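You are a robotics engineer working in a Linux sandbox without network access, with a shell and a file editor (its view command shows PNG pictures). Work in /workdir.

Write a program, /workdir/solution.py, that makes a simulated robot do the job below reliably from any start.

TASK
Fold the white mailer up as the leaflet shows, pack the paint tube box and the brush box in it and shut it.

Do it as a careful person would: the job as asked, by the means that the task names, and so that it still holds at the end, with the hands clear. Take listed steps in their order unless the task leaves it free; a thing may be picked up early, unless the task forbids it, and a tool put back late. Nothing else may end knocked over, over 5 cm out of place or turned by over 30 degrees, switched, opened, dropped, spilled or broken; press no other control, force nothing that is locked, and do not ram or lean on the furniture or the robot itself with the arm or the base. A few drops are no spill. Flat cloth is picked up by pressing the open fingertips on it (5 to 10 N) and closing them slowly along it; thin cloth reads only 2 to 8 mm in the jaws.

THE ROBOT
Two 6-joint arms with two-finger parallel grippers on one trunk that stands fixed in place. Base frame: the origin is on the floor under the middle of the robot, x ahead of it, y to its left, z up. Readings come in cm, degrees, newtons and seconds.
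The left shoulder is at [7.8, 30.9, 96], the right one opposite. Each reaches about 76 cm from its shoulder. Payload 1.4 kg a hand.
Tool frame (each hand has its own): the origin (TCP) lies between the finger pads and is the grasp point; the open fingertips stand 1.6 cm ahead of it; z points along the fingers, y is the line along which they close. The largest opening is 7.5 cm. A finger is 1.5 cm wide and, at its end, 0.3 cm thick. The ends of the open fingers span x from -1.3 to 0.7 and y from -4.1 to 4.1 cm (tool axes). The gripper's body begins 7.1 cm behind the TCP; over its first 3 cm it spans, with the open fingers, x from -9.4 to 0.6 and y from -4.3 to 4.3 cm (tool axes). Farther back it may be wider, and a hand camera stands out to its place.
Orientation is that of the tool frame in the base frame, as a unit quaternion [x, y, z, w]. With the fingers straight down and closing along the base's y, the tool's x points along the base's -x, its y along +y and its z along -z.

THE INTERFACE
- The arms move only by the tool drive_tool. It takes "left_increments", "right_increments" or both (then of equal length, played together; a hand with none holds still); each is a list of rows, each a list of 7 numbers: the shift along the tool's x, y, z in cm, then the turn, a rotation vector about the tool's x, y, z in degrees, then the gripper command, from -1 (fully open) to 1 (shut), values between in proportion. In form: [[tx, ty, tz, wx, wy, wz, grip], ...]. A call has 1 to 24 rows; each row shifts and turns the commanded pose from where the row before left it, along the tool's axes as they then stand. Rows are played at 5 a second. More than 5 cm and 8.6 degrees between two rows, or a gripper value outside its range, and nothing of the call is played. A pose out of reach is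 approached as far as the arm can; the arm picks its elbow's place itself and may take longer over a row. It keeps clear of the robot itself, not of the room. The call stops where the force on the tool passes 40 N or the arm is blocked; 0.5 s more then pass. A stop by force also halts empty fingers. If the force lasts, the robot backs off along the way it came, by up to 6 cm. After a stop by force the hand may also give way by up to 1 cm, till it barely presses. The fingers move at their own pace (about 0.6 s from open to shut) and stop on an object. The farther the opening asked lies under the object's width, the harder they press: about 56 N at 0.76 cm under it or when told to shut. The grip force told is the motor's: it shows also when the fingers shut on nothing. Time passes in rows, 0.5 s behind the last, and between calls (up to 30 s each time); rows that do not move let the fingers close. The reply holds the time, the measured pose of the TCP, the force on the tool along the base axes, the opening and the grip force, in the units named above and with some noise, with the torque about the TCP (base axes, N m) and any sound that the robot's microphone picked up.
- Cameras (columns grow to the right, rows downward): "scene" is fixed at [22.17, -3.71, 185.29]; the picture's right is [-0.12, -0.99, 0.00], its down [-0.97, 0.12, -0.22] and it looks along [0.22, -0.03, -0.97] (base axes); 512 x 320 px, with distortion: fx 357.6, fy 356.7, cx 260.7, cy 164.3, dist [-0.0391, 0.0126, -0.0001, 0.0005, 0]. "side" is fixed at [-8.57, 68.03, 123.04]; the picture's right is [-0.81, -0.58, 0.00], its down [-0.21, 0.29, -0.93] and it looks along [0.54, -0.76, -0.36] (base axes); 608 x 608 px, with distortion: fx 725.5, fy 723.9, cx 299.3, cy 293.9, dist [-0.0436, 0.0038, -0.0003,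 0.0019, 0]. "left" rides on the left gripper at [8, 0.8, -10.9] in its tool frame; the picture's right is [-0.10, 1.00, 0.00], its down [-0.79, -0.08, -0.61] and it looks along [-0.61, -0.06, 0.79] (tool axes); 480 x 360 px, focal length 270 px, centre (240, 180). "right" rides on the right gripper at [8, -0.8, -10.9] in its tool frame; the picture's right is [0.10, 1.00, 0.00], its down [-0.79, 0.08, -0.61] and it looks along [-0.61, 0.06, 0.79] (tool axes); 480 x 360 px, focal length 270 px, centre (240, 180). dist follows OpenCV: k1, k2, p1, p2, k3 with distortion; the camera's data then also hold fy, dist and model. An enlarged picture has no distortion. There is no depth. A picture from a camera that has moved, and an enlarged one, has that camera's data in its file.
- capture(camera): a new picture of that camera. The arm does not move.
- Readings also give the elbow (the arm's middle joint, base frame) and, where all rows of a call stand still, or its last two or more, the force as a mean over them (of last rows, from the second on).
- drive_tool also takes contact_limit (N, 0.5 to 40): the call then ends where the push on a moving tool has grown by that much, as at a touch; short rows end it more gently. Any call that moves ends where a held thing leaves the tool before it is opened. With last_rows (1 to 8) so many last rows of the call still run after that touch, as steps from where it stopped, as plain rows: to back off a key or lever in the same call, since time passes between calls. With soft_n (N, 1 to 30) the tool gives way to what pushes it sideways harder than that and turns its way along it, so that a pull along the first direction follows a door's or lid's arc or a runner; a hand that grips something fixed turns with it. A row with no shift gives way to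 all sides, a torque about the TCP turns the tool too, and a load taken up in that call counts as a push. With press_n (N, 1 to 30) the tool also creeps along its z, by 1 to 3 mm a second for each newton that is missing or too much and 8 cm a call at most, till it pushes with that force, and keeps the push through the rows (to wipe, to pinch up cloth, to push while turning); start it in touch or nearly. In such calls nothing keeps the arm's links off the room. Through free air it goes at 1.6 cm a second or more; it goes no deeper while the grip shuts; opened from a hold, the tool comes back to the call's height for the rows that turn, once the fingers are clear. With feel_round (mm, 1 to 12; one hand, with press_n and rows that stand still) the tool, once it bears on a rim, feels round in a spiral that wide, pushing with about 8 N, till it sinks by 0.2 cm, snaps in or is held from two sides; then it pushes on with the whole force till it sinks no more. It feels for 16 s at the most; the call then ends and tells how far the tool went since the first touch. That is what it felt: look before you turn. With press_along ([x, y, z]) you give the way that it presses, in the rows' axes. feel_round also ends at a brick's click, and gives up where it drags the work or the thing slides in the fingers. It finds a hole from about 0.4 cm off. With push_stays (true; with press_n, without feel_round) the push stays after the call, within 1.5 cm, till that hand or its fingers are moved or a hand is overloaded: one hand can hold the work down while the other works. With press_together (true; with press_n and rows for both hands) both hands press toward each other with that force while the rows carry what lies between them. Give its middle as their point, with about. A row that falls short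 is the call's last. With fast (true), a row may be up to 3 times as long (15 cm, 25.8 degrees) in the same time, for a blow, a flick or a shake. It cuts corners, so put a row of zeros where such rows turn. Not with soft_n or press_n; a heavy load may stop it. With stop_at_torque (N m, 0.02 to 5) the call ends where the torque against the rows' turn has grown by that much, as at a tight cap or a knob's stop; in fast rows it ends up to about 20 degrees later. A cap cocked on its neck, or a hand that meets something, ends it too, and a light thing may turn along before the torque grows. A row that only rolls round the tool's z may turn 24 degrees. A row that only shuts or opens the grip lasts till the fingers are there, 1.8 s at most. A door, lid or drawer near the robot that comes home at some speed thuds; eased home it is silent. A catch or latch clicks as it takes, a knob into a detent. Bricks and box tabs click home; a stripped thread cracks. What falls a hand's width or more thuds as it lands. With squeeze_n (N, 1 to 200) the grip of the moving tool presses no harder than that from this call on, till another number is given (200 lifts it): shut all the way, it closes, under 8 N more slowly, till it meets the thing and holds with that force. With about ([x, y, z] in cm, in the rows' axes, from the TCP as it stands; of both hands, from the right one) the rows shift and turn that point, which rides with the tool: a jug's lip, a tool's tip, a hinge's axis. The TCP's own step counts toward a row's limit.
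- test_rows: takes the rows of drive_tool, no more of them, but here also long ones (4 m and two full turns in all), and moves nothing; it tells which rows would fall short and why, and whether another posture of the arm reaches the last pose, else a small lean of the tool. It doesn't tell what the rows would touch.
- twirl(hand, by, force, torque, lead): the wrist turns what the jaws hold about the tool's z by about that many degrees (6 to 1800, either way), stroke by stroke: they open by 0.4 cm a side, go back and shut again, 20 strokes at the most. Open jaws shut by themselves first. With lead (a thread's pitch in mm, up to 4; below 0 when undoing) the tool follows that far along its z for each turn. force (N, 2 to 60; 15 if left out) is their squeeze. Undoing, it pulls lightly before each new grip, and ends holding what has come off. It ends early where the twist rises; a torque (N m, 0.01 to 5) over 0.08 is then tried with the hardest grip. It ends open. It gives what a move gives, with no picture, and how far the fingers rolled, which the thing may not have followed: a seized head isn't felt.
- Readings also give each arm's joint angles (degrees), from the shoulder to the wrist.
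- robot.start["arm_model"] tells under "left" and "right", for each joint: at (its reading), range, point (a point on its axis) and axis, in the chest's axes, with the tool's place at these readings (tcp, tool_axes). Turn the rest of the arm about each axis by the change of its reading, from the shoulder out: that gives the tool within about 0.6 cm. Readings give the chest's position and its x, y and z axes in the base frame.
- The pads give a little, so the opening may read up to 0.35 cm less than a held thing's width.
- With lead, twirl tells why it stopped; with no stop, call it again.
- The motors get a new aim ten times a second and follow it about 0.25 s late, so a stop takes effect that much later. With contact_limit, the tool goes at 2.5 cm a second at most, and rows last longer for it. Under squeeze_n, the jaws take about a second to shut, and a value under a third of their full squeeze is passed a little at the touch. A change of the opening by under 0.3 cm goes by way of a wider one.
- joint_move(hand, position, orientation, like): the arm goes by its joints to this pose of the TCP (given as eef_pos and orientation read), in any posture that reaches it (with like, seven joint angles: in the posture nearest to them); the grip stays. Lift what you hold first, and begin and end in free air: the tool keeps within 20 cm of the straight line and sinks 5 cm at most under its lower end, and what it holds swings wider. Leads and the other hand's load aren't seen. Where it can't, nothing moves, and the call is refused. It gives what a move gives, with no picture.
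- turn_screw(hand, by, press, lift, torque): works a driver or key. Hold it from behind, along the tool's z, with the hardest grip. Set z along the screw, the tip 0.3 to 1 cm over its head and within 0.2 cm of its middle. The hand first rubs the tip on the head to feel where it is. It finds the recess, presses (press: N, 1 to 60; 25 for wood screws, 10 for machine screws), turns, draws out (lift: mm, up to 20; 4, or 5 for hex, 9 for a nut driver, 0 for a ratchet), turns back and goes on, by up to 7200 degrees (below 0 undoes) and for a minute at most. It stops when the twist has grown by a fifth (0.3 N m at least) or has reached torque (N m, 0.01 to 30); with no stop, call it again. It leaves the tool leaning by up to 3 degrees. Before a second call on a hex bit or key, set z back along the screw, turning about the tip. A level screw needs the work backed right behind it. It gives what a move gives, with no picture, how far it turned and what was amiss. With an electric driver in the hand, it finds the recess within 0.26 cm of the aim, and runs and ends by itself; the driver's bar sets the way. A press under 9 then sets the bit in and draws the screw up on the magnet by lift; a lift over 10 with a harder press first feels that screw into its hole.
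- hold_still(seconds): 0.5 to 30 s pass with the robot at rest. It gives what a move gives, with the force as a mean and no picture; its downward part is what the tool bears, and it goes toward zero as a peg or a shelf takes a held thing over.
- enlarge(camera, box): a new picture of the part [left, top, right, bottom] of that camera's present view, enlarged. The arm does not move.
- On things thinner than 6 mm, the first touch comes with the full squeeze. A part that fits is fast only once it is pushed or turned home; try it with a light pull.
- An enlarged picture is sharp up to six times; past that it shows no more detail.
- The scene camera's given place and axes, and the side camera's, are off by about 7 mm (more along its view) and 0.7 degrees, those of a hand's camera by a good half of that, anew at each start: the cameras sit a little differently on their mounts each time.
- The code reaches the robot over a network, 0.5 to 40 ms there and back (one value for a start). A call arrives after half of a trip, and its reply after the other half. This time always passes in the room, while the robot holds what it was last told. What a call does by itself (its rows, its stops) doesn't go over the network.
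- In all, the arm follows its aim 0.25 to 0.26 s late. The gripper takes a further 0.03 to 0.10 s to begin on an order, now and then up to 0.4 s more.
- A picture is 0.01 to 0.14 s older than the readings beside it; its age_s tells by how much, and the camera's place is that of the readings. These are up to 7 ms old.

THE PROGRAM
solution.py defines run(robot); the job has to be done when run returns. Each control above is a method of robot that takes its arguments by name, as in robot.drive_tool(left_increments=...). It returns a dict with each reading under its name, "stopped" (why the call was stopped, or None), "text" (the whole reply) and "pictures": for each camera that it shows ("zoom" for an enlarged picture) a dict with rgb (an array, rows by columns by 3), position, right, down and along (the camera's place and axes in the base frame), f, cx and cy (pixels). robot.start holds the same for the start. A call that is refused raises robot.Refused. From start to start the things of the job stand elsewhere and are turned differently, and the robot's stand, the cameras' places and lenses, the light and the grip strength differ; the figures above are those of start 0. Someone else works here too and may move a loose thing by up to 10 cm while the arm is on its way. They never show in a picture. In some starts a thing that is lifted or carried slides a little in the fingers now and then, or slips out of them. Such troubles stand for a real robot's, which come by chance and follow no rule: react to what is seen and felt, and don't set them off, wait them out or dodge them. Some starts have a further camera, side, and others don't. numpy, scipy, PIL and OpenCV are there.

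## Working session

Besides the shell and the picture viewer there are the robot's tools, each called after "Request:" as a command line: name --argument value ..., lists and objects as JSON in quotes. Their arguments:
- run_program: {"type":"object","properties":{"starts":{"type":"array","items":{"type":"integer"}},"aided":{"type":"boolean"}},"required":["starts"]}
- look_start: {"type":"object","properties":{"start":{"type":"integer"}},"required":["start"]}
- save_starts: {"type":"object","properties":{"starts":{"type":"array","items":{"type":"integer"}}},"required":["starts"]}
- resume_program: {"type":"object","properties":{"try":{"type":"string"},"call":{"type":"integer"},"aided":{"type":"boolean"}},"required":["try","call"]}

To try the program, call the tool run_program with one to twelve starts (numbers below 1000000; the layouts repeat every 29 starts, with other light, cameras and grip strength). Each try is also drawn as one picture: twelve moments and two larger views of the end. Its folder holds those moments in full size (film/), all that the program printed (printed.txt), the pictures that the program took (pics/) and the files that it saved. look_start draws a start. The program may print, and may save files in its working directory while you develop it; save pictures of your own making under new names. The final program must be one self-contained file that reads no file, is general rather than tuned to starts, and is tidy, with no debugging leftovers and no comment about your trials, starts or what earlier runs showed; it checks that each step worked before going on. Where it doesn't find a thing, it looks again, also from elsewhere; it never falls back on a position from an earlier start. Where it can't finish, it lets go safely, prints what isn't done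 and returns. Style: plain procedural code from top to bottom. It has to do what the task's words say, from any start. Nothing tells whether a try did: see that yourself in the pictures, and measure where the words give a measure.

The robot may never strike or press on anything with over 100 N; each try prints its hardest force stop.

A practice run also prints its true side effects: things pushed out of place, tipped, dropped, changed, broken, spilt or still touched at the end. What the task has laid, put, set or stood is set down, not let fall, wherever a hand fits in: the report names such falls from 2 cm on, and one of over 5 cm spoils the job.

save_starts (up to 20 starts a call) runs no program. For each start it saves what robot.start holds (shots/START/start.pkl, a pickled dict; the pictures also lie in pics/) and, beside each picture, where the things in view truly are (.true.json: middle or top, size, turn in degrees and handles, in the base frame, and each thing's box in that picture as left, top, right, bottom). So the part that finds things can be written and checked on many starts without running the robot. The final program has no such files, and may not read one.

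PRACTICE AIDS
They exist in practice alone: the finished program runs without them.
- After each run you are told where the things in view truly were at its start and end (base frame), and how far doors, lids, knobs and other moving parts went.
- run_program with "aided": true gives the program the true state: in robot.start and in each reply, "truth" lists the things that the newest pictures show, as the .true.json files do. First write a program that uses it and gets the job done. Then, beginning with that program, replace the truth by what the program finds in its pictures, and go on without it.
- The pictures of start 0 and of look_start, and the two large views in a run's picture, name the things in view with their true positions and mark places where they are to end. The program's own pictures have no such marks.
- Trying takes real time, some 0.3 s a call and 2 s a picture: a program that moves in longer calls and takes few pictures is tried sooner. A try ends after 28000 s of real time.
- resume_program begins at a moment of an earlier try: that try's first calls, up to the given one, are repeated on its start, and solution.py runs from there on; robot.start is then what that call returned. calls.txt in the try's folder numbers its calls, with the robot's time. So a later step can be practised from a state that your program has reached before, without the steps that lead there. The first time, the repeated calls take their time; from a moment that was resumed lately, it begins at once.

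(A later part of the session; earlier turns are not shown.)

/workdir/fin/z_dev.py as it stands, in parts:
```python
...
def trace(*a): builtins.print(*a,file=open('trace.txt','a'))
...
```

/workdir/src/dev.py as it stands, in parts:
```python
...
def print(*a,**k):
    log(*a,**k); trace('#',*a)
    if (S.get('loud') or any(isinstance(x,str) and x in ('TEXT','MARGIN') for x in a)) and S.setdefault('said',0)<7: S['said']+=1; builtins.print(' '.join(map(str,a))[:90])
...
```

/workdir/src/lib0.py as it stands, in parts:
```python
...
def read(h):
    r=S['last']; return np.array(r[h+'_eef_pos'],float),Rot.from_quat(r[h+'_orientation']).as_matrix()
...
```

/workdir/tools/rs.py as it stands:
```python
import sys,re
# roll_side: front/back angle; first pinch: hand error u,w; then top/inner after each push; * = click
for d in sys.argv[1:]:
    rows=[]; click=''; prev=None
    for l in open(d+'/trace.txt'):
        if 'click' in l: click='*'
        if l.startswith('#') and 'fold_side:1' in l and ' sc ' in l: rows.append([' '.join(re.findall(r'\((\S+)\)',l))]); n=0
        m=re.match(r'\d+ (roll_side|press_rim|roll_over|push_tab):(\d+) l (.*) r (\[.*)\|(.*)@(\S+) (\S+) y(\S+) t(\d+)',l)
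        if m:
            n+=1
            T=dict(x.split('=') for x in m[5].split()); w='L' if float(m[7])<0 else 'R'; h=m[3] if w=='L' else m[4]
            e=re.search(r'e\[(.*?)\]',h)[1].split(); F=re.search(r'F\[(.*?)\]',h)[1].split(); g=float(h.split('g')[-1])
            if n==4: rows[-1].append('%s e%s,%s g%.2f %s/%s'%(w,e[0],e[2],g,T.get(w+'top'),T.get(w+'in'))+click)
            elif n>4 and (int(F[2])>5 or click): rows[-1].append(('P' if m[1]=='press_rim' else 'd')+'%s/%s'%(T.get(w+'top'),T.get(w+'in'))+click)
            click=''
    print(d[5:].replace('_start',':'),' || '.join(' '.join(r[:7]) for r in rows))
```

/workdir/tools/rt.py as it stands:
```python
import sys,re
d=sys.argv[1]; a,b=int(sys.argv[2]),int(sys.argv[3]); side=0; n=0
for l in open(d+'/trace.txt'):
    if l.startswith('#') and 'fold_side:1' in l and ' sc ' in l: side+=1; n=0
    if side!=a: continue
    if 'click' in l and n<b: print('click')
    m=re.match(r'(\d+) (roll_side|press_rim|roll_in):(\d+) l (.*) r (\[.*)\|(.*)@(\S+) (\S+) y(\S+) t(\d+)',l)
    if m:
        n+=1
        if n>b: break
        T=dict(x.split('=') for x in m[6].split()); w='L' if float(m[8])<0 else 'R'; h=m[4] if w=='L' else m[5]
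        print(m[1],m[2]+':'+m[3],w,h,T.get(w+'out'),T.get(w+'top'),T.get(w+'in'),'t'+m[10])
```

Request:
run_program --starts '[60,94,64,67,74]' --aided true

```text
start 60: the program ran to its end; ended at 484 s after 280 calls; force stops 1, the hardest at 40 N; side effects: mailer left side is still touched; mailer left inner is still touched; picture: runs/077_start60/film.png
truly, at the start (base frame, cm): white mailer middle [48.6, 7.9, 74.1], turned -111.0 degrees; paint tube box middle [59.6, -8.8, 76.0], turned -159.0 degrees; white mailer inside top [48.9, 7.8, 74.3], turned -111.0 degrees; brush box middle [48.8, 35.7, 75.5], turned -42.0 degrees; white mailer right inner wall middle [42.8, -7.3, 74.1], turned to -0.0 degrees (shut 90.0, open 0.0); white mailer left front ear middle [45.8, 19.5, 74.1], turned to -0.0 degrees (shut 90.0, open 0.0); white mailer right wall top middle [43.8, -4.8, 74.1], turned to -0.0 degrees (shut 90.0, open 0.0)
truly, at the end (base frame, cm): white mailer middle [39.6, 9.9, 74.3], turned -83.0 degrees; paint tube box middle [54.7, -35.2, 76.0], turned -179.0 degrees; white mailer inside top [40.0, 9.9, 74.4], turned -83.0 degrees; brush box middle [54.8, 41.6, 75.5], turned 0.0 degrees; white mailer left outer wall middle [38.5, 18.2, 76.6], turned to 89.5 degrees (shut 90.0, open 0.0); white mailer left inner wall middle [38.6, 17.6, 76.7], turned to 95.5 degrees (shut 90.0, open 0.0); white mailer right outer wall middle [40.6, 1.6, 76.8], turned to 89.3 degrees (shut 90.0, open 0.0); white mailer right inner wall middle [40.5, 2.3, 76.9], turned to 89.3 degrees (shut 90.0, open 0.0); white mailer right wall top middle [40.5, 2.0, 79.3], turned to 89.9 degrees (shut 90.0, open 0.0); white mailer right back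 ear middle [43.2, 2.3, 76.7], turned to 89.3 degrees (shut 90.0, open 0.0); white mailer left back ear middle [41.2, 18.2, 76.5], turned to 89.3 degrees (shut 90.0, open 0.0); white mailer left wall top middle [38.6, 17.9, 79.1], turned to 85.0 degrees (shut 90.0, open 0.0); white mailer left front ear middle [35.8, 17.5, 76.6], turned to 89.3 degrees (shut 90.0, open 0.0); white mailer right front ear middle [37.7, 1.6, 76.9], turned to 89.2 degrees (shut 90.0, open 0.0); white mailer right lid wing middle [45.4, 1.7, 83.5], turned to 0.4 degrees (shut 90.0, open 0.0); white mailer left lid wing middle [43.2, 19.4, 83.3], turned to 0.5 degrees (shut 90.0, open 0.0)
truly, parts that move: white mailer right inner wall turns from 90 (shut) to 0 (open) degrees: -0 at the start, -0 to 111.6 on the way, 89.3 at the end; white mailer left front ear turns from 90 (shut) to 0 (open) degrees: -0 at the start, -19.2 to 172 on the way, 89.3 at the end; white mailer right wall top turns from 90 (shut) to 0 (open) degrees: -0 at the start, -0 to 94 on the way, 89.9 at the end; white mailer front wall turns from 90 (shut) to 0 (open) degrees: 0 at the start, 0 to 144.1 on the way, 83.3 at the end; white mailer right front ear turns from 90 (shut) to 0 (open) degrees: -0 at the start, -3.6 to 172 on the way, 89.2 at the end; white mailer left outer wall turns from 90 (shut) to 0 (open) degrees: -0 at the start, -0 to 90.7 on the way, 89.5 at the end; white mailer left wall top turns from 90 (shut) to 0 (open) degrees: -0 at the start, -0 to 94 on the way, 85 at the end; white mailer left inner wall turns from 90 (shut) to 0 (open) degrees: 0 at the start, 0 to 120.4 on the way, 95.5 at the end
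67 take_lid:16 TEXT ['stopped in row 5 (left hand): the force on the tool passed its limit
120 FLAP MISSED fold_ear:9
138 FLAP MISSED fold_ear:9
224 roll_side:21 TEXT ['stopped in row 16 (left hand): the arm was blocked; the commanded 
The mailer is folded, packed and shut.

start 94: the program ran to its end; ended at 368 s after 226 calls; force stops 0; side effects: mailer right side is still touched; mailer right inner is still touched; picture: runs/077_start94/film.png
truly, at the start (base frame, cm): white mailer middle [28.4, 5.0, 74.1], turned -108.0 degrees; paint tube box middle [43.0, -14.7, 76.0], turned -134.0 degrees; white mailer inside top [28.8, 4.9, 74.3], turned -108.0 degrees; brush box middle [42.1, 26.5, 75.5], turned -48.0 degrees; white mailer left inner wall middle [33.5, 20.5, 74.1], turned to -0.0 degrees (shut 90.0, open 0.0); white mailer left wall top middle [32.7, 17.9, 74.1], turned to -0.0 degrees (shut 90.0, open 0.0); white mailer right back ear middle [31.7, -6.5, 74.1], turned to 0.0 degrees (shut 90.0, open 0.0); white mailer left outer wall middle [31.8, 15.2, 74.1], turned to -0.0 degrees (shut 90.0, open 0.0); white mailer right lid wing middle [38.5, -7.7, 74.1], turned to 0.0 degrees (shut 90.0, open 0.0); white mailer right wall top middle [24.1, -7.9, 74.1], turned to -0.0 degrees (shut 90.0, open 0.0); white mailer right outer wall middle [25.0, -5.3, 74.1], turned to -0.0 degrees (shut 90.0, open 0.0); white mailer left back ear middle [37.8, 12.2, 74.1], turned to 0.0 degrees (shut 90.0, open 0.0); white mailer right inner wall middle [23.3, -10.5, 74.1], turned to 0.0 degrees (shut 90.0, open 0.0); white mailer left front ear middle [25.1, 16.4, 74.1], turned to -0.0 degrees (shut 90.0, open 0.0); white mailer back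 wall middle [34.9, 2.8, 74.1], turned to -0.0 degrees (shut 90.0, open 0.0); white mailer lid middle [41.3, 0.7, 74.1], turned to -0.0 degrees (shut 90.0, open 0.0)
truly, at the end (base frame, cm): white mailer middle [39.4, -10.0, 74.3], turned -99.0 degrees; paint tube box middle [50.6, -35.4, 76.0], turned -179.0 degrees; white mailer inside top [39.8, -10.1, 74.5], turned -99.0 degrees; brush box middle [50.6, 39.0, 75.5], turned 0.0 degrees; white mailer left outer wall middle [40.7, -1.8, 77.0], turned to 89.4 degrees (shut 90.0, open 0.0); white mailer left inner wall middle [40.6, -2.5, 77.0], turned to 87.2 degrees (shut 90.0, open 0.0); white mailer right outer wall middle [38.0, -18.3, 76.6], turned to 89.5 degrees (shut 90.0, open 0.0); white mailer right inner wall middle [38.1, -17.7, 76.8], turned to 97.7 degrees (shut 90.0, open 0.0); white mailer right back ear middle [40.7, -18.4, 76.5], turned to 89.3 degrees (shut 90.0, open 0.0); white mailer left front ear middle [37.9, -1.7, 76.9], turned to 89.2 degrees (shut 90.0, open 0.0); white mailer left wall top middle [40.6, -2.2, 79.4], turned to 92.0 degrees (shut 90.0, open 0.0); white mailer right wall top middle [38.1, -18.0, 79.1], turned to 82.9 degrees (shut 90.0, open 0.0); white mailer left back ear middle [43.2, -2.6, 76.9], turned to 89.3 degrees (shut 90.0, open 0.0); white mailer right front ear middle [35.4, -17.6, 76.6], turned to 89.3 degrees (shut 90.0, open 0.0); white mailer right lid wing middle [42.7, -19.8, 83.3], turned to 0.7 degrees (shut 90.0, open 0.0); white mailer left lid wing middle [45.5, -2.2, 83.7], turned to 0.7 degrees (shut 90.0, open 0.0)
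truly, parts that move: white mailer left inner wall turns from 90 (shut) to 0 (open) degrees: -0 at the start, -0 to 110.6 on the way, 87.2 at the end; white mailer left wall top turns from 90 (shut) to 0 (open) degrees: -0 at the start, -0 to 96.4 on the way, 92 at the end; white mailer right back ear turns from 90 (shut) to 0 (open) degrees: 0 at the start, -12.4 to 172 on the way, 89.3 at the end; white mailer left outer wall turns from 90 (shut) to 0 (open) degrees: -0 at the start, -2.1 to 90.6 on the way, 89.4 at the end; white mailer right lid wing turns from 90 (shut) to 0 (open) degrees: 0 at the start, -1.1 to 0.8 on the way, 0.7 at the end; white mailer right wall top turns from 90 (shut) to 0 (open) degrees: -0 at the start, -0 to 90.6 on the way, 82.9 at the end; white mailer right outer wall turns from 90 (shut) to 0 (open) degrees: -0 at the start, -0 to 90.5 on the way, 89.5 at the end; white mailer left back ear turns from 90 (shut) to 0 (open) degrees: 0 at the start, -12.4 to 172.1 on the way, 89.3 at the end
9 calibrate:9 TEXT ["right hand out of reach, approached as far as the arm can: row 9 (row
The mailer is folded, packed and shut.

start 64: the program ran to its end; ended at 361 s after 217 calls; force stops 0; side effects: mailer right side is still touched; mailer right inner is still touched; picture: runs/077_start64/film.png
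truly, at the start (base frame, cm): white mailer middle [45.8, -4.6, 74.1], turned -67.0 degrees; paint tube box middle [63.4, -13.4, 76.0], turned -169.0 degrees; white mailer inside top [46.1, -4.4, 74.3], turned -67.0 degrees; brush box middle [42.8, 20.2, 75.5], turned -27.0 degrees; white mailer front wall middle [39.5, -7.3, 74.1], turned to 0.0 degrees (shut 90.0, open 0.0); white mailer right front ear middle [43.5, -16.3, 74.1], turned to -0.0 degrees (shut 90.0, open 0.0); white mailer left front ear middle [35.7, 1.8, 74.1], turned to -0.0 degrees (shut 90.0, open 0.0); white mailer right outer wall middle [50.0, -14.5, 74.1], turned to -0.0 degrees (shut 90.0, open 0.0); white mailer right wall top middle [51.1, -17.0, 74.1], turned to -0.0 degrees (shut 90.0, open 0.0); white mailer right inner wall middle [52.2, -19.5, 74.1], turned to 0.0 degrees (shut 90.0, open 0.0); white mailer left outer wall middle [41.5, 5.4, 74.1], turned to -0.0 degrees (shut 90.0, open 0.0); white mailer left wall top middle [40.4, 7.9, 74.1], turned to -0.0 degrees (shut 90.0, open 0.0); white mailer right back ear middle [55.8, -11.0, 74.1], turned to 0.0 degrees (shut 90.0, open 0.0); white mailer back wall middle [52.1, -1.8, 74.1], turned to -0.0 degrees (shut 90.0, open 0.0); white mailer left inner wall middle [39.3, 10.4, 74.1], turned to -0.0 degrees (shut 90.0, open 0.0); measuring jug middle [67.0, 70.0, 98.2], turned 100.0 degrees
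truly, at the end (base frame, cm): white mailer middle [38.6, -10.2, 74.2], turned -99.0 degrees; paint tube box middle [53.7, -36.3, 76.0], turned -179.0 degrees; white mailer inside top [39.0, -10.3, 74.4], turned -99.0 degrees; brush box middle [54.6, 35.5, 75.5], turned 1.0 degrees; white mailer right outer wall middle [37.3, -18.5, 76.6], turned to 89.6 degrees (shut 90.0, open 0.0); white mailer right inner wall middle [37.4, -17.8, 76.8], turned to 100.8 degrees (shut 90.0, open 0.0); white mailer left outer wall middle [39.9, -2.0, 76.8], turned to 89.4 degrees (shut 90.0, open 0.0); white mailer left inner wall middle [39.8, -2.7, 76.9], turned to 92.6 degrees (shut 90.0, open 0.0); white mailer left wall top middle [39.9, -2.3, 79.3], turned to 86.5 degrees (shut 90.0, open 0.0); white mailer right back ear middle [40.2, -18.6, 76.7], turned to 89.3 degrees (shut 90.0, open 0.0); white mailer right wall top middle [37.3, -18.2, 79.1], turned to 79.7 degrees (shut 90.0, open 0.0); white mailer left back ear middle [42.7, -2.8, 76.8], turned to 89.5 degrees (shut 90.0, open 0.0); white mailer left front ear middle [37.3, -1.9, 76.6], turned to 89.3 degrees (shut 90.0, open 0.0); white mailer right front ear middle [34.8, -17.7, 76.5], turned to 89.3 degrees (shut 90.0, open 0.0); white mailer left lid wing middle [45.5, -2.4, 83.4], turned to 1.0 degrees (shut 90.0, open 0.0); white mailer right lid wing middle [42.7, -20.0, 83.2], turned to 1.2 degrees (shut 90.0, open 0.0)
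truly, parts that move: white mailer front wall turns from 90 (shut) to 0 (open) degrees: 0 at the start, 0 to 145.8 on the way, 89.2 at the end; white mailer right front ear turns from 90 (shut) to 0 (open) degrees: -0 at the start, -20.9 to 172 on the way, 89.3 at the end; white mailer left front ear turns from 90 (shut) to 0 (open) degrees: -0 at the start, -8 to 172 on the way, 89.3 at the end; white mailer right outer wall turns from 90 (shut) to 0 (open) degrees: -0 at the start, -0 to 90.5 on the way, 89.6 at the end; white mailer right wall top turns from 90 (shut) to 0 (open) degrees: -0 at the start, -0 to 93.2 on the way, 79.7 at the end; white mailer right inner wall turns from 90 (shut) to 0 (open) degrees: 0 at the start, 0 to 115.4 on the way, 100.8 at the end; white mailer left outer wall turns from 90 (shut) to 0 (open) degrees: -0 at the start, -0.4 to 90.5 on the way, 89.4 at the end; white mailer left wall top turns from 90 (shut) to 0 (open) degrees: -0 at the start, -0 to 91 on the way, 86.5 at the end
The mailer is folded, packed and shut.

start 67: the program ran to its end; ended at 382 s after 224 calls; force stops 0; side effects: mailer right side is still touched; mailer right inner is still touched; picture: runs/077_start67/film.png
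truly, at the start (base frame, cm): white mailer middle [42.7, 1.8, 74.1], turned -82.0 degrees; paint tube box middle [52.6, -16.9, 76.0], turned -124.0 degrees; white mailer inside top [43.1, 1.9, 74.3], turned -82.0 degrees; brush box middle [59.4, 22.3, 75.5], turned -30.0 degrees; white mailer left inner wall middle [40.4, 18.0, 74.1], turned to -0.0 degrees (shut 90.0, open 0.0); white mailer left wall top middle [40.8, 15.3, 74.1], turned to -0.0 degrees (shut 90.0, open 0.0); white mailer right inner wall middle [45.0, -14.3, 74.1], turned to 0.0 degrees (shut 90.0, open 0.0); white mailer left front ear middle [34.7, 10.7, 74.1], turned to -0.0 degrees (shut 90.0, open 0.0); white mailer left outer wall middle [41.2, 12.5, 74.1], turned to -0.0 degrees (shut 90.0, open 0.0)
truly, at the end (base frame, cm): white mailer middle [39.3, -10.6, 74.3], turned -100.0 degrees; paint tube box middle [53.1, -36.3, 76.0], turned 180.0 degrees; white mailer inside top [39.6, -10.7, 74.5], turned -100.0 degrees; brush box middle [53.9, 36.0, 75.5], turned 0.0 degrees; white mailer left outer wall middle [40.7, -2.5, 77.0], turned to 89.4 degrees (shut 90.0, open 0.0); white mailer left inner wall middle [40.6, -3.2, 77.1], turned to 90.6 degrees (shut 90.0, open 0.0); white mailer right inner wall middle [37.9, -18.2, 76.7], turned to 96.1 degrees (shut 90.0, open 0.0); white mailer right outer wall middle [37.7, -18.9, 76.6], turned to 89.5 degrees (shut 90.0, open 0.0); white mailer right wall top middle [37.8, -18.6, 79.1], turned to 84.4 degrees (shut 90.0, open 0.0); white mailer right back ear middle [40.4, -19.0, 76.5], turned to 89.3 degrees (shut 90.0, open 0.0); white mailer left wall top middle [40.7, -2.8, 79.5], turned to 88.5 degrees (shut 90.0, open 0.0);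 white mailer left front ear middle [37.8, -2.3, 77.1], turned to 89.2 degrees (shut 90.0, open 0.0); white mailer left back ear middle [43.2, -3.3, 76.9], turned to 89.3 degrees (shut 90.0, open 0.0); white mailer right front ear middle [35.0, -18.0, 76.7], turned to 89.3 degrees (shut 90.0, open 0.0); white mailer right lid wing middle [42.1, -20.4, 83.3], turned to 1.3 degrees (shut 90.0, open 0.0); white mailer left lid wing middle [45.4, -2.9, 83.7], turned to 1.0 degrees (shut 90.0, open 0.0)
truly, parts that move: white mailer left inner wall turns from 90 (shut) to 0 (open) degrees: -0 at the start, -0 to 111.6 on the way, 90.6 at the end; white mailer left wall top turns from 90 (shut) to 0 (open) degrees: -0 at the start, -0 to 91.2 on the way, 88.5 at the end; white mailer right inner wall turns from 90 (shut) to 0 (open) degrees: 0 at the start, 0 to 115.6 on the way, 96.1 at the end; white mailer left front ear turns from 90 (shut) to 0 (open) degrees: -0 at the start, -1 to 172 on the way, 89.2 at the end; white mailer left outer wall turns from 90 (shut) to 0 (open) degrees: -0 at the start, -2.3 to 90.4 on the way, 89.4 at the end; white mailer right front ear turns from 90 (shut) to 0 (open) degrees: -0 at the start, -7.4 to 172 on the way, 89.3 at the end; white mailer right wall top turns from 90 (shut) to 0 (open) degrees: -0 at the start, -0 to 89.9 on the way, 84.4 at the end; white mailer right outer wall turns from 90 (shut) to 0 (open) degrees: -0 at the start, -0 to 90.7 on the way, 89.5 at the end
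The mailer is folded, packed and shut.

start 74: the program ran to its end; ended at 362 s after 210 calls; force stops 0; side effects: mailer right side is still touched; mailer right inner is still touched; mailer left side is still touched; mailer left inner is still touched; picture: runs/077_start74/film.png
truly, at the start (base frame, cm): white mailer middle [46.7, 13.9, 74.1], turned -108.0 degrees; paint tube box middle [63.0, -9.7, 76.0], turned -144.0 degrees; white mailer inside top [47.1, 13.8, 74.3], turned -108.0 degrees; brush box middle [63.8, 34.2, 75.5], turned 6.0 degrees; white mailer left front ear middle [43.4, 25.3, 74.1], turned to -0.0 degrees (shut 90.0, open 0.0); white mailer left inner wall middle [51.8, 29.4, 74.1], turned to -0.0 degrees (shut 90.0, open 0.0)
truly, at the end (base frame, cm): white mailer middle [38.9, 9.6, 74.2], turned -81.0 degrees; paint tube box middle [53.3, -36.0, 76.0], turned -179.0 degrees; white mailer inside top [39.3, 9.7, 74.4], turned -81.0 degrees; brush box middle [53.7, 48.5, 75.5], turned 1.0 degrees; white mailer left inner wall middle [37.7, 17.3, 76.7], turned to 93.5 degrees (shut 90.0, open 0.0); white mailer left outer wall middle [37.6, 17.9, 76.6], turned to 89.4 degrees (shut 90.0, open 0.0); white mailer right inner wall middle [40.1, 2.1, 77.0], turned to 100.4 degrees (shut 90.0, open 0.0); white mailer right outer wall middle [40.2, 1.4, 76.8], turned to 89.5 degrees (shut 90.0, open 0.0); white mailer right wall top middle [40.2, 1.8, 79.3], turned to 80.1 degrees (shut 90.0, open 0.0); white mailer left wall top middle [37.6, 17.6, 79.1], turned to 87.1 degrees (shut 90.0, open 0.0); white mailer left back ear middle [40.4, 18.0, 76.6], turned to 89.2 degrees (shut 90.0, open 0.0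); white mailer right back ear middle [42.9, 2.2, 76.8], turned to 89.3 degrees (shut 90.0, open 0.0); white mailer left front ear middle [34.9, 17.1, 76.6], turned to 89.2 degrees (shut 90.0, open 0.0); white mailer right front ear middle [37.5, 1.3, 76.8], turned to 89.3 degrees (shut 90.0, open 0.0); white mailer right lid wing middle [45.5, 1.8, 83.4], turned to 0.8 degrees (shut 90.0, open 0.0); white mailer left lid wing middle [42.7, 19.4, 83.3], turned to 1.3 degrees (shut 90.0, open 0.0)
truly, parts that move: white mailer left front ear turns from 90 (shut) to 0 (open) degrees: -0 at the start, -8.3 to 172 on the way, 89.2 at the end; white mailer left inner wall turns from 90 (shut) to 0 (open) degrees: -0 at the start, -0 to 112.5 on the way, 93.5 at the end; white mailer front wall turns from 90 (shut) to 0 (open) degrees: 0 at the start, 0 to 140.5 on the way, 84.8 at the end; white mailer right front ear turns from 90 (shut) to 0 (open) degrees: -0 at the start, -1 to 172 on the way, 89.3 at the end; white mailer left outer wall turns from 90 (shut) to 0 (open) degrees: -0 at the start, -0 to 90.4 on the way, 89.4 at the end; white mailer left wall top turns from 90 (shut) to 0 (open) degrees: -0 at the start, -0 to 93.9 on the way, 87.1 at the end; white mailer right outer wall turns from 90 (shut) to 0 (open) degrees: -0 at the start, -1.7 to 90.8 on the way, 89.5 at the end; white mailer right inner wall turns from 90 (shut) to 0 (open) degrees: 0 at the start, 0 to 111.7 on the way, 100.4 at the end
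The mailer is folded, packed and shut.
```

```bash
cd /workdir && cp -r fin bak/fin077; python3 tools/rs.py runs/077_*; for a in "60 1" "64 2"; do set -- $a; echo == $a; python3 tools/rt.py runs/077_start$1 $2 60 | tail -n +3 | cut -d' ' -f1,2,4- | grep -v "roll_side:2[46]\|press_rim:3 .*F\[ *-\?[0-9] *-\?[0-9] *-\?[0-4]\]" | head -34; done; grep -E "^(# )?(6[3-9]|7[0-2]) " runs/077_start60/trace.txt | cut -c1-230; grep -E "calib|fold_ear|fold_side:1" runs/077_start60/log.txt | cut -c1-150
```

```text
077:60 83 85 L e-0.6,0.1 g0.93 73/108 P54/68 d62/118 d70/110 d72/108 d61/119 || 83 87 R e0.2,0.4 g0.94 75/105 P90/90*
077:64 86 83 R e0.3,0.6 g0.93 74/107 P52/70 d65/115 d82/99* || 89 82 L e0.1,0.1 g0.95 76/104 P87/93*
077:67 81 84 R e0.3,0.4 g0.86 68/112 P50/71 d68/112 d66/114 d84/97* || 82 89 L e0.4,0.2 g0.91 72/108 P88/91*
077:74 83 85 L e0.5,0.3 g0.96 80/101 || 83 84 R e0.1,0.3 g0.95 75/106 P54/67 d69/111 d80/100*
077:94 85 85 R e0.5,0.4 g0.93 75/105 P53/70 d80/101* || 85 87 L e0.3,0.2 g0.92 73/107 P92/87*
== 60 1
177 roll_in:7 [1.4 5.9 4.3] e[ 1.2 -1.3  2. ] F[-1 -1  3] g4.12 86 88 24 t0
178 roll_in:11 [-0.7  7.2  1.3] e[-0.9  0.  -1. ] F[ 1 -1  1] g4.11 89 94 67 t0
179 roll_side:10 [-0.3  7.2  2.1] e[-0.5 -0.8 -0.4] F[ 3 -5 -1] g0.88 90 67 113 t0
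180 roll_side:21 [-0.3  7.9  1.9] e[-0.9 -0.1  0.4] F[-4  3  4] g0.93 90 72 108 t0
183 roll_side:31 [0.4 7.8 7.9] e[ 0.2 -0.   0.4] F[1 1 0] g3.54 51 49 62 t0
184 press_rim:3 [0.1 7.8 5. ] e[-0.7 -0.  -0.5] F[ 0  0 13] g0.01 48 54 68 t0
187 roll_in:6 [-0.1  7.2  4.5] e[-0.3  0.5 -0.1] F[-1  0  1] g4.34 72 52 65 t0
188 roll_in:7 [0.3 6.4 3.8] e[ 0.1 -0.5  1.5] F[-3  0  6] g3.70 90 30 92 t0
189 roll_in:11 [0.4 6.4 3.7] e[ 0.2 -0.5  1.4] F[-4  0  8] g3.70 90 29 93 t0
190 roll_in:11 [0.4 6.3 3.5] e[ 0.2 -0.6  1.2] F[-2  0  8] g3.73 90 29 94 t0
192 roll_side:10 [0.7 7.7 3.5] e[ 0.5 -0.3  1. ] F[ 0 -1  2] g0.86 90 61 119 t0
193 roll_side:21 [0.3 7.7 2.9] e[-0.3 -0.3  1.4] F[-4  3 17] g0.81 90 62 118 t0
196 roll_side:10 [0.7 7.9 3. ] e[ 0.5 -0.   0.5] F[ 3 -3 -1] g0.80 90 59 120 t0
197 roll_side:21 [0.  7.7 1.5] e[-0.6 -0.3 -0. ] F[ 1 -1 14] g0.94 90 70 110 t0
200 roll_side:10 [0.3 8.  2.6] e[0.1 0.  0.2] F[ 2 -2  0] g0.85 90 68 112 t0
201 roll_side:21 [-0.3  7.8  0.7] e[-0.9 -0.1 -0.8] F[ 1 -1  6] g0.93 90 72 108 t0
204 roll_side:10 [0.3 8.  2.5] e[ 0.1 -0.   0. ] F[ 2 -3  1] g0.85 90 60 119 t0
205 roll_side:21 [-0.5  7.6  1.7] e[-1.1 -0.3  0.2] F[-4  1 22] g0.85 90 61 119 t0
208 roll_side:31 [0.1 7.7 7.7] e[-0.1 -0.1  0.2] F[1 0 0] g3.46 52 35 68 t0
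209 press_rim:3 [-0.3  7.8  4.6] e[-1.1 -0.  -0.9] F[-1 -1 19] g0.00 49 41 82 t0
212 roll_in:6 [-0.2  7.3  4.2] e[-0.4  0.6 -0.4] F[0 0 0] g4.29 74 42 78 t0
213 roll_in:7 [-0.2  7.   2.3] e[-0.4  0.1 -0. ] F[ 0 -1  1] g3.61 86 50 96 t0
214 roll_side:10 [0.1 8.  2.5] e[-0.1 -0.  -0. ] F[ 2 -3 -2] g0.82 90 59 120 t0
215 roll_side:21 [-0.5  7.9  1.1] e[-1.1 -0.1 -0.4] F[-2 -1 14] g0.93 90 68 112 t0
218 roll_side:10 [0.3 8.  2.7] e[ 0.1 -0.   0.2] F[ 1 -2  0] g0.89 90 60 119 t0
219 roll_side:21 [-0.   7.8  2.2] e[-0.6 -0.2  0.7] F[-2  1 14] g0.88 90 61 119 t0
222 roll_side:10 [0.5 7.9 3. ] e[ 0.3 -0.1  0.5] F[ 2 -3  0] g0.79 90 59 120 t0
click
224 roll_side:21 [-0.1  7.8  0.4] e[0. 0. 0.] F[-1  0  5] g0.91 90 84 96 t0
== 64 2
208 roll_in:7 [0.8 6.2 3.1] e[ 0.6 -1.   0.8] F[-1  0  2] g4.09 87 85 47 t0
209 roll_in:11 [0.4 6.8 2.3] e[ 0.2 -0.3  0. ] F[ 1 -1  1] g4.09 88 91 54 t0
210 roll_side:10 [0.1 7.7 2.5] e[-0.1 -0.3  0. ] F[ 2 -6 -1] g0.85 90 69 111 t0
211 roll_side:21 [0.4 7.9 2.3] e[-0.2 -0.1  0.8] F[-3  2  4] g0.95 90 76 105 t0
214 roll_side:31 [0.3 7.8 7.7] e[ 0.1 -0.   0.2] F[-1  0 -1] g3.54 90 76 103 t1
click
215 press_rim:3 [0.4 8.  5.2] e[-0.4  0.2 -0.3] F[-2  1 14] g0.01 90 87 93 t0
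217 roll_side:36 [0.1 7.8 2.4] e[-0.1  0.   0.1] F[-1  1  0] g2.98 89 86 93 t1
# 63 take_lid:10 sc 88/1 moved [-0.1  0. ] e [-0.8 -0.2] -0.2 back 12(12) | back=12 @38.4 -1.2 y1 t0
64 take_lid:12 l [-2.   6.4  0.3] e[-0.3  0.4  0. ] F[ 0  1 12] g4.01 r [19.1 -3.7  3.3] e[-0.  -0.   0.3] F[-2 -1  0] g5.04 | back=12 @38.4 -1.2 y1 t0
65 take_lid:13 l [-2.1  6.3  0.3] e[-0.5  0.3  0.1] F[ 1  0 12] g4.00 r [ 3.6 -4.4 14.7] e[-0.  -0.2 -0.1] F[ 2 -2  0] g3.01 | back=75 lid=10 @37.8 -1.5 y-3 t2
66 take_lid:15 l [-2.3  6.3  0.3] e[-0.6  0.3  0. ] F[ 1  0 13] g4.00 r [ 3.1 -1.6 11.3] e[ 0.1 -0.1 -0. ] F[1 0 1] g3.01 | back=80 lid=7 @37.7 -1.6 y-3 t1
# 67 take_lid:16 TEXT ['stopped in row 5 (left hand): the force on the tool passed its limit at 40 N (the readings are from after the ']
68 take_lid:16 l [-2.5  6.1  0.2] e[-0.8  0.1 -0. ] F[-1  0 14] g4.00 r [ 4.1 -1.5 11.3] e[-0.3 -0.  -0.1] F[0 1 0] g0.23 | back=83 lid=7 @37.8 -1.7 y0 t1
# 71 take_lid:28 sc 75/0 moved [-0.8 -0.6] e [-0.9 -0.3] 0.6 | back=83 lid=7 @37.8 -1.7 y0 t1
72 crease_back:3 l [-1.7  6.7  0.2] e[-0.8  0.1 -0. ] F[ 0  2 14] g4.00 r [ 4.1 -0.8 11. ] e[-0.3  0.1 -0.3] F[2 3 7] g0.23 | back=88 lid=4 @37.8 -1.7 y0 t0
calib 3 [47.9  7.6 74. ] -21.3  @48.6 7.9 y-21 t0 [-0.7 -0.  -0. ] [-0.3 -0.2  0.3] {'scene': 0.048, 'left': 0.041, 'right': 0.035}
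== calibrate at call 11, t=12
120 FLAP MISSED fold_ear:9
123 fold_ear:11 sc 125/3 moved [-0.  -0.1] e [-0.8 -0.1] -0.7 Lfe 55(17) front 90(86) back 88(88) | back=88 front=86 Lfe=17 @41.3 -9.0 y-10 t0
138 FLAP MISSED fold_ear:9
141 fold_ear:11 sc 57/13 moved [-0.7  0.1] e [-1.4  0.1] -1.7 Lfe 92(-4) front 89(69) back 86(88) | back=88 front=69 Lfe=-4 @41.2 -9.1 y-10 t0
153 fold_ear:11 sc 132/5 moved [ 0.6 -0.3] e [-0.9 -0.1] -0.0 Lfe 92(93) front 99(83) back 89(88) | back=88 front=83 Lfe=93 @41.2 -9.1 y-10 t0
166 fold_ear:11 sc 144/3 moved [-0.2 -0.1] e [-0.8 -0.2] -0.3 Lbe 92(94) front 86(83) back 86(87) | back=87 front=83 Lbe=94 Lfe=93 @41.0 -9.2 y-9 t0
== fold_ears at call 166, t=268
173 fold_side:15 sc 142/4 moved [-0.5 -1. ] e [-0.9 -0.2] -0.7 front 91(83) back 86(85) | back=85 front=83 Lbe=94 Lfe=93 Lin=3 Lout=5 Ltop=4 lid=3 @40
250 fold_ear:11 sc 118/0 moved [0.5 0.2] e [-0.6 -0.6] -0.7 Rfe 92(92) front 86(83) back 86(87) | back=87 front=83 Lbe=89 Lfe=89 Lin=96 Lout=90 Ltop=8
261 fold_ear:11 sc 135/0 moved [-0.1  0.1] e [-0.5 -0.5] 0.1 Rbe 92(93) front 85(83) back 86(87) | back=87 front=83 Lbe=89 Lfe=89 Lin=96 Lout=90 Ltop=
== fold_ears at call 261, t=451
268 fold_side:15 sc 107/4 moved [-1.   0.5] e [-0.6 -0.3] -0.7 front 85(83) back 86(87) | back=87 front=83 Lbe=89 Lfe=89 Lin=96 Lout=90 Ltop=84 Rbe=93
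```

```bash
cd /workdir && python3 - <<'E'
import glob,re
for d in sorted(glob.glob('runs/07[1257]_*')):
    try: L=open(d+'/trace.txt').read().split('\n')
    except: continue
    c=[l for l in L if l.startswith('# calib')]
    out=[]; n=None
    for l in L:
        if l.startswith('#') and 'fold_side:1' in l and ' sc ' in l: n=0; out.append('e'+re.search(r' e (\[.*?\])',l)[1])
        m=re.match(r'\d+ (roll_side):(\d+) l (.*) r (\[.*)\|(.*)@(\S+) (\S+) y(\S+) t(\d+)',l)
        if m and n==0:
            h=m[3] if float(m[7])<0 else m[4]; g=float(h.split('g')[-1])
            if .7<g<1.3: n=1; v=abs(float(re.match(r'\[(.*?)\]',h)[1].split()[1])); out.append(('L' if float(m[7])<0 else 'R')+'%.1f'%(v-7.95))
    print(d[5:],len(c),c[-1][8:10] if c else '',*out,'miss',sum('MISSED' in l for l in L))
E
sed -n '/^def learn_mount/,$p' fin/c_views.py | head -120
```

```text
071_start59 1 3  e[0.1 0. ] R0.0 e[0.1 0.1] L-0.4 miss 1
071_start60 1 3  e[-0.9  0.1] L-0.8 e[-0.8 -0.4] R-0.4 miss 0
071_start62 1 3  e[-0.2  0.2] L-0.2 e[-0.2  0. ] R-0.0 miss 0
071_start66 1 3  e[-0.8  0.3] R0.0 e[-0.8  0.5] L0.0 miss 0
071_start67 1 3  e[0.  0.1] R-0.0 e[0.  0.2] L-0.2 miss 0
071_start68 1 3  e[-0.3 -0.4] L0.1 e[ 0.  -0.5] R0.1 miss 0
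071_start69 1 3  e[-0.7  0.4] R0.1 e[-0.5  0.4] L-0.2 miss 0
071_start70 1 3  e[1.1 0. ] R0.2 e[1.1 0. ] L-0.5 miss 0
071_start71 1 3  e[-1.1 -0.1] L-0.0 e[-1.1 -0.2] R-0.0 miss 0
071_start73 1 3  e[-0.3 -0.5] R0.1 e[-0.4 -0.5] L-0.4 miss 0
071_start74 1 3  e[0.3 0.6] L-0.4 e[0.3 0.4] R-0.0 miss 0
071_start75 1 3  e[-0.3  0.2] R0.0 e[-0.3  0.4] L-0.4 miss 1
072_start59 1 3  e[0.  0.1] R0.0 e[0.1 0.1] L-0.2 miss 0
072_start60 1 3  e[-1.   0.2] L-0.8 miss 0
072_start67 1 3  e[0.  0.1] R0.0 e[0.  0.3] L-0.0 miss 0
072_start69 1 3  e[-0.7  0.3] R0.2 e[-0.4  0.3] L-0.4 miss 0
072_start72 1 3  e[0.9 0.1] R0.2 e[1.  0.1] L-0.0 miss 0
072_start74 1 3  e[0.2 0.7] L-0.4 e[0.3 0.4] R-0.2 miss 0
072_start75 1 3  e[-0.2  0.3] R0.0 e[-0.3  0.4] L-0.2 miss 1
072_start76 1 3  e[-0.2 -0. ] R0.2 miss 0
072_start77 1 3  e[-0.6  0.5] L-0.2 e[-0.4  0.4] R-0.0 miss 0
072_start87 1 3  e[-0.7  0.1] L0.0 e[-0.7  0. ] R0.0 miss 0
072_start89 1 3  e[-1.3 -0.6] L-0.2 e[-1.2 -0.7] R-0.4 miss 0
072_start90 1 3  e[ 0.4 -0.1] L-0.4 e[ 0.3 -0.2] R-0.0 miss 0
075_start103 1 3  e[ 0.1 -0.2] L-0.4 e[ 0.4 -0.2] R0.1 miss 1
075_start60 1 3  e[-0.9  0.3] L-0.9 e[-0.8 -0.2] R-0.5 miss 0
075_start76 1 3  e[-0.3  0. ] R0.2 e[-0.3 -0.1] L-0.2 miss 1
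075_start87 1 3  e[-0.7  0.1] L-0.0 e[-0.7  0. ] R-0.0 miss 0
075_start88 1 3  e[0.1 0.1] R0.0 e[0.1 0.2] L-0.4 miss 0
075_start91 1 3  e[-0.4  0.3] L-0.0 e[-0.4  0.2] R-0.2 miss 0
075_start92 1 3  e[0.2 0. ] R0.0 e[0.  0.2] L-0.2 miss 0
075_start93 1 3  e[0.1 0.3] R-0.2 e[0.3 0.5] L-0.0 miss 0
075_start94 1 3  e[-0.3 -0.1] R-0.0 e[-0.6 -0.1] L0.0 miss 0
075_start95 1 3  e[-0.8 -0.1] R0.1 e[-1.  -0.1] L-0.0 miss 0
075_start96 1 3  e[-0.2  0.3] R0.1 e[0.  0.2] L0.0 miss 0
075_start97 1 3  e[ 0.  -0.4] L0.0 e[ 0.2 -0.5] R0.0 miss 0
077_start60 1 3  e[-0.9 -0.2] L-0.8 e[-0.6 -0.3] R-0.4 miss 2
077_start64 1 3  e[-0.3  0.6] R-0.2 e[-0.4  0.7] L-0.2 miss 0
077_start67 1 3  e[-0.   0.2] R0.0 e[-0.   0.3] L-0.2 miss 0
077_start74 1 3  e[0.2 0.7] L-0.4 e[0.3 0.5] R-0.0 miss 0
077_start94 1 3  e[-0.3 -0.1] R-0.0 e[-0.5 -0.1] L0.0 miss 0
def learn_mount(views):
    """How far a hand's camera sits off its given place, from its views of the open fingers."""
    offset, axes = views[0]['on_tool']
    view = dict(views[0], position=offset + TIP, axes=axes)
    seen = finger_ends(view, np.max([v['rgb'][..., 1] for v in views], 0).astype(np.float32))
    if seen is not None:
        shift = least_squares(lambda x: (project(view, FINGER_ENDS - x)[0] - seen).ravel(), ZERO).x
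        S[view['camera']]['mount'] = shift if np.linalg.norm(shift) < 2 else ZERO


def learn_arms(views, pose):
    """Fit both arms' errors and the flat blank's pose to the hand cameras' views of it.

    Returns that pose, and how many views agree with it for the hand that has fewer.
    """
    rough = pose
    for play in ([1, 1, 1, 4, 4, 4], [.5, .5, .5, 2, 2, 2]):
        sightings = []
        for view in map(seated, views):
            hand = view['camera']
            (by,), matched, bare = fit([tinted(view)], pose, {}, np.zeros(6 + len(HINGES)), [play])[2:]
            tip, R = true_pose(hand, view['q'])
            if matched > 20 + 3 * bare:
                sightings.append((hand, view['q'], (tip + by[:3] - pose[0]) @ pose[1], pose[1].T @ rot(by[3:]) @ R))

        def unpack(x):
            return (rough[0] + [*x[:2], 0], rot(x[2] * UP) @ rough[1]), dict(zip(HANDS, x[3:].reshape(2, 12)))

        def misses(x):
            (origin, axes), errors = unpack(x)
            rows = [x / ([1, 1, .7] + ([1.5] * 6 + [.6] * 3 + [.5] * 3) * 2)]
            for hand, q, tip, R in sightings:
                p, Q = true_pose(hand, q, errors[hand])
                rows += [(p - origin - axes @ tip) / .1, rvec(Q @ R.T @ axes.T) / .25]
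            return np.concatenate(rows)

        result = least_squares(misses, np.zeros(27), loss='soft_l1', f_scale=3)
        pose, errors = unpack(result.x)
        for hand in HANDS:
            S[hand]['errors'] = errors[hand]
    agree = np.abs(result.fun[27:].reshape(-1, 6)).max(1, initial=0) < 5
    return pose, min(sum(ok for ok, seen in zip(agree, sightings) if seen[0] == hand) for hand in HANDS)


def patch_of(view, colour, zone=True):
    """Points on the hull of the largest patch of a colour, except where it is cut off; and its pixels."""
    mask = cv2.morphologyEx((view[colour] & zone).astype(np.uint8), cv2.MORPH_CLOSE, np.ones((5, 5)))
    count, labels, stats, _ = cv2.connectedComponentsWithStats(mask * (view['free'] > 0))
    if count < 2 or stats[1:, 4].max() < 20:
        return np.zeros((0, 2)), mask > 0
    patch = cv2.dilate((labels == 1 + stats[1:, 4].argmax()).astype(np.uint8), np.ones((3, 3))) > 0
    hull = cv2.convexHull(np.argwhere(patch)[:, ::-1].astype(np.float32))[:, 0] + .5
    points = np.vstack([np.linspace(a, b, int(np.linalg.norm(b - a) / 2) + 1, endpoint=False)
                        for a, b in zip(hull, np.roll(hull, 1, 0))])
    clear = cv2.erode(view['free'], np.ones((7, 7)), borderValue=0) * cv2.dilate(patch.astype(np.float32), np.ones((5, 5)))
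    return points[pick(clear, points[None])[0] > .99], patch


def fit_block(view, points, size, centre, axes, spread):
    """Fit a block to points on its outline. Returns the mean miss in cm, its centre and its axes."""
    corners = block(*np.outer(size, [-.5, .5]))
    pixel = max(project(view, centre)[1], 5) / view['f']

    def moved(x):
        return centre + axes @ (x[:3] * spread[:3]), axes @ rot(x[3:] * spread[3:])

    def misses(x):
        middle, R = moved(x)
        q = project(view, middle + corners @ R.T)[0]
        q = q[cv2.convexHull(q.astype(np.float32), returnPoints=False)[:, 0]]
        normals = (np.roll(q, -1, 0) - q) @ [[0, -1], [1, 0]]
        normals /= np.linalg.norm(normals, axis=1, keepdims=True)
        outside = (points @ normals.T - (q * normals).sum(1)).max(1)
        return np.r_[(outside - .5) * pixel / .1, x]

    result = least_squares(misses, np.zeros(6), loss='soft_l1', max_nfev=40)
    return (.1 * np.abs(result.fun[:-6]).mean(), *moved(result.x))


def item_in(view, hand):
    """The place of a hand's item on the table, the azimuth of its length, and whether it stands on edge."""
    length, width, thickness = ITEMS[hand]['size']
    places = on_plane(view, TABLE + 1.5)
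    points, patch = patch_of(view, ITEMS[hand]['colour'], in_work_area(places))
    if len(points) < 12:
        return None
    middle = np.median(places[patch], 0)
    along = np.linalg.eigh(np.cov(places[patch].T))[1][:, 1]
    fits = [(*fit_block(view, points, size, np.array([*middle, TABLE + size[2] / 2]),
                        rot((atan(along[1], along[0]) + turn) * UP), np.array([5, 5, .05, .1, .1, 40])), standing)
            for standing, size in ((True, (length, thickness, width)), (False, (length, width, thickness)))
            for turn in (0, 25, -25)]
    miss, centre, R, standing = min(fits, key=lambda each: each[0] * (1 if each[3] else 1.3))
    bearing = atan(*(centre - shoulder(hand))[1::-1])
    azimuth = bearing + (atan(R[1, 0], R[0, 0]) - bearing + 90) % 180 - 90
    return (centre[:2], azimuth, standing) if miss < .2 + .7 * project(view, centre)[1] / view['f'] else None
```

```bash
cd /workdir && awk 'length>120{print FILENAME":"FNR": "$0}' fin/[a-i]_*.py; grep -n "wait(" fin/*.py; head -30 fin/a_base.py; python3 -m pyflakes --version 2>&1 | head -1; cat fin/f_items.py
```

```text
fin/c_views.py:221:             bare += .4 * (((pick(view['green'], inside) * pick(view['free'], inside)).min(1) > .6) & np.isnan(miss)).sum()
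fin/c_views.py:307:     clear = cv2.erode(view['free'], np.ones((7, 7)), borderValue=0) * cv2.dilate(patch.astype(np.float32), np.ones((5, 5)))
fin/h_sides.py:170:         expect({worker + ' outer': 5, worker + ' top': 5, worker + ' inner': 8 if worker + ' inner' in S['angles'] else 4})
fin/h_sides.py:306:         carry_item(hand, lambda _: [over_tray(hand, u, v * s, rise) for v, rise in ((22, 4.5), (15, 7.5), (0, 7.5))], 24)
fin/d_motion.py:196:def wait(seconds):
fin/g_walls.py:259:    wait(30)
fin/g_walls.py:329:        wait(10)
fin/i_lid.py:162:    wait(12)
fin/i_lid.py:189:        wait(20)
"""Fold the white mailer, pack the paint tube box and the brush box in it and shut it.

Lengths are in cm, angles in degrees, forces in N. The box frame lies on the table under the
middle of the mailer's floor: u points to the lid, v to the left, w up.
"""
import re
from itertools import product

import cv2
import numpy as np
from scipy.optimize import least_squares
from scipy.spatial.transform import Rotation

LEFT, RIGHT = HANDS = ('left', 'right')
SIDE = {LEFT: 1, RIGHT: -1}
TABLE = 74.0
ZERO = np.zeros(3)
UP = np.array([0.0, 0.0, 1.0])
S = {}  # what the program knows so far: hands, cameras, box pose, fold angles, items


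# ---------------------------------------------------------------- vectors and frames

def unit(v):
    v = np.asarray(v, float)
    return v / np.linalg.norm(v)


def sin(a):
    return np.sin(np.radians(a))
python3.13: No module named pyflakes
# ---------------------------------------------------------------- handling the two items
# Each hand has its own item; S['items'][hand] is its place, the azimuth of its length, and whether it stands.

def item_size(hand):
    """An item's length, width across the jaws and height, as it stands or lies."""
    length, width, thickness = ITEMS[hand]['size']
    return (length, thickness, width) if S['items'][hand][2] else (length, width, thickness)


def grasp_height(hand):
    return max(item_size(hand)[2] - 2.2, .55)


def over_item(hand, place, azimuth, tilt, gap, rise=0):
    return np.array([*place, TABLE + grasp_height(hand) + rise]), pointing(azimuth, tilt, azimuth + 180), gap, ZERO


def holds_item(hand):
    return abs(jaws(hand) - item_size(hand)[1]) < .4


def sight_item(hand, tilt=None):
    """Hover behind an item till the hand's camera finds it where expected. Returns the hand's tilt."""
    for _ in range(5):
        place, azimuth, _ = S['items'][hand]
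        tilts = [tilt] if tilt else range(18, 46, 3)
        lean = max(tilts, key=lambda a: min(2, *(room(hand, over_item(hand, place, azimuth, a, 0, z)) for z in (0, 8))))
        behind = place - 4 * np.array([cos(azimuth), sin(azimuth)])
        go({hand: over_item(hand, behind, azimuth, lean, OPEN, 7)}, step=3.5, turn=8, hold=1, squeeze_n=200)
        realign(hand)
        seen = item_in(seated(capture(hand)), hand)
        S['items'][hand] = seen or search_item(hand)
        if seen and np.linalg.norm(seen[0] - place) < 2.5 and abs(seen[1] - azimuth) < 20:
            return lean
    raise RuntimeError(f'the {ITEMS[hand]["name"]} is not where it is looked for')


def carry_item(hand, way, tilt=None):
    """Pick an item up and take it along way(tilt); fetch it anew if it is missed or slips out."""
    for _ in range(5):
        lean = sight_item(hand, tilt)
        place, azimuth, _ = S['items'][hand]
        go({hand: [over_item(hand, place, azimuth, lean, item_size(hand)[1] + 3, z) for z in (3.5, 0)]}, rows=3)
        go({hand: jaws_to(SHUT)}, rows=5, squeeze_n=25)
        go({hand: over_item(hand, place, azimuth, lean, SHUT, 3.5)})
        if holds_item(hand):
            go({hand: way(lean)}, step=3, turn=8)
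        if holds_item(hand):
            S['carrier'] = hand
            return lean
        tip, R = now(hand)
        go({hand: (np.array([*tip[:2], max(tip[2], 85)]), R, OPEN, ZERO)}, squeeze_n=200)
        S['items'][hand] = search_item(hand)
    raise RuntimeError(f'the {ITEMS[hand]["name"]} does not stay in the hand')


def set_aside(hand, tilt):
    """Set the carried item down at its place beside the work."""
    spot, gap = S['spots'][hand], item_size(hand)[1] + 2.8
    go({hand: [over_item(hand, spot, 0, tilt, SHUT, z) for z in (.6, 0)]}, rows=3)
    go({hand: jaws_to(gap)}, rows=3, squeeze_n=200)
    go({hand: over_item(hand, spot, 0, tilt, gap, 8)})
    S['items'][hand], S['carrier'] = (spot, 0, S['items'][hand][2]), None


def clear_table():
    """Move both items out of the way of the folding."""
    x = np.clip(S['home'][0] + 14, 50, 54)
    S['spots'] = {LEFT: np.array([x, max(S['home'][1] + 34, 35)]), RIGHT: np.array([x, -36])}
    for hand, spot in S['spots'].items():
        S['items'][hand] = item_in(seated(S['overview']), hand) or search_item(hand)
        for _ in range(3):
            set_aside(hand, carry_item(hand, lambda tilt: over_item(hand, spot, 0, tilt, SHUT, 3.5)))
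            sight_item(hand)
            if np.linalg.norm(S['items'][hand][0] - spot) < 6:
                break
        else:
            raise RuntimeError(f'the {ITEMS[hand]["name"]} is in the way')
```

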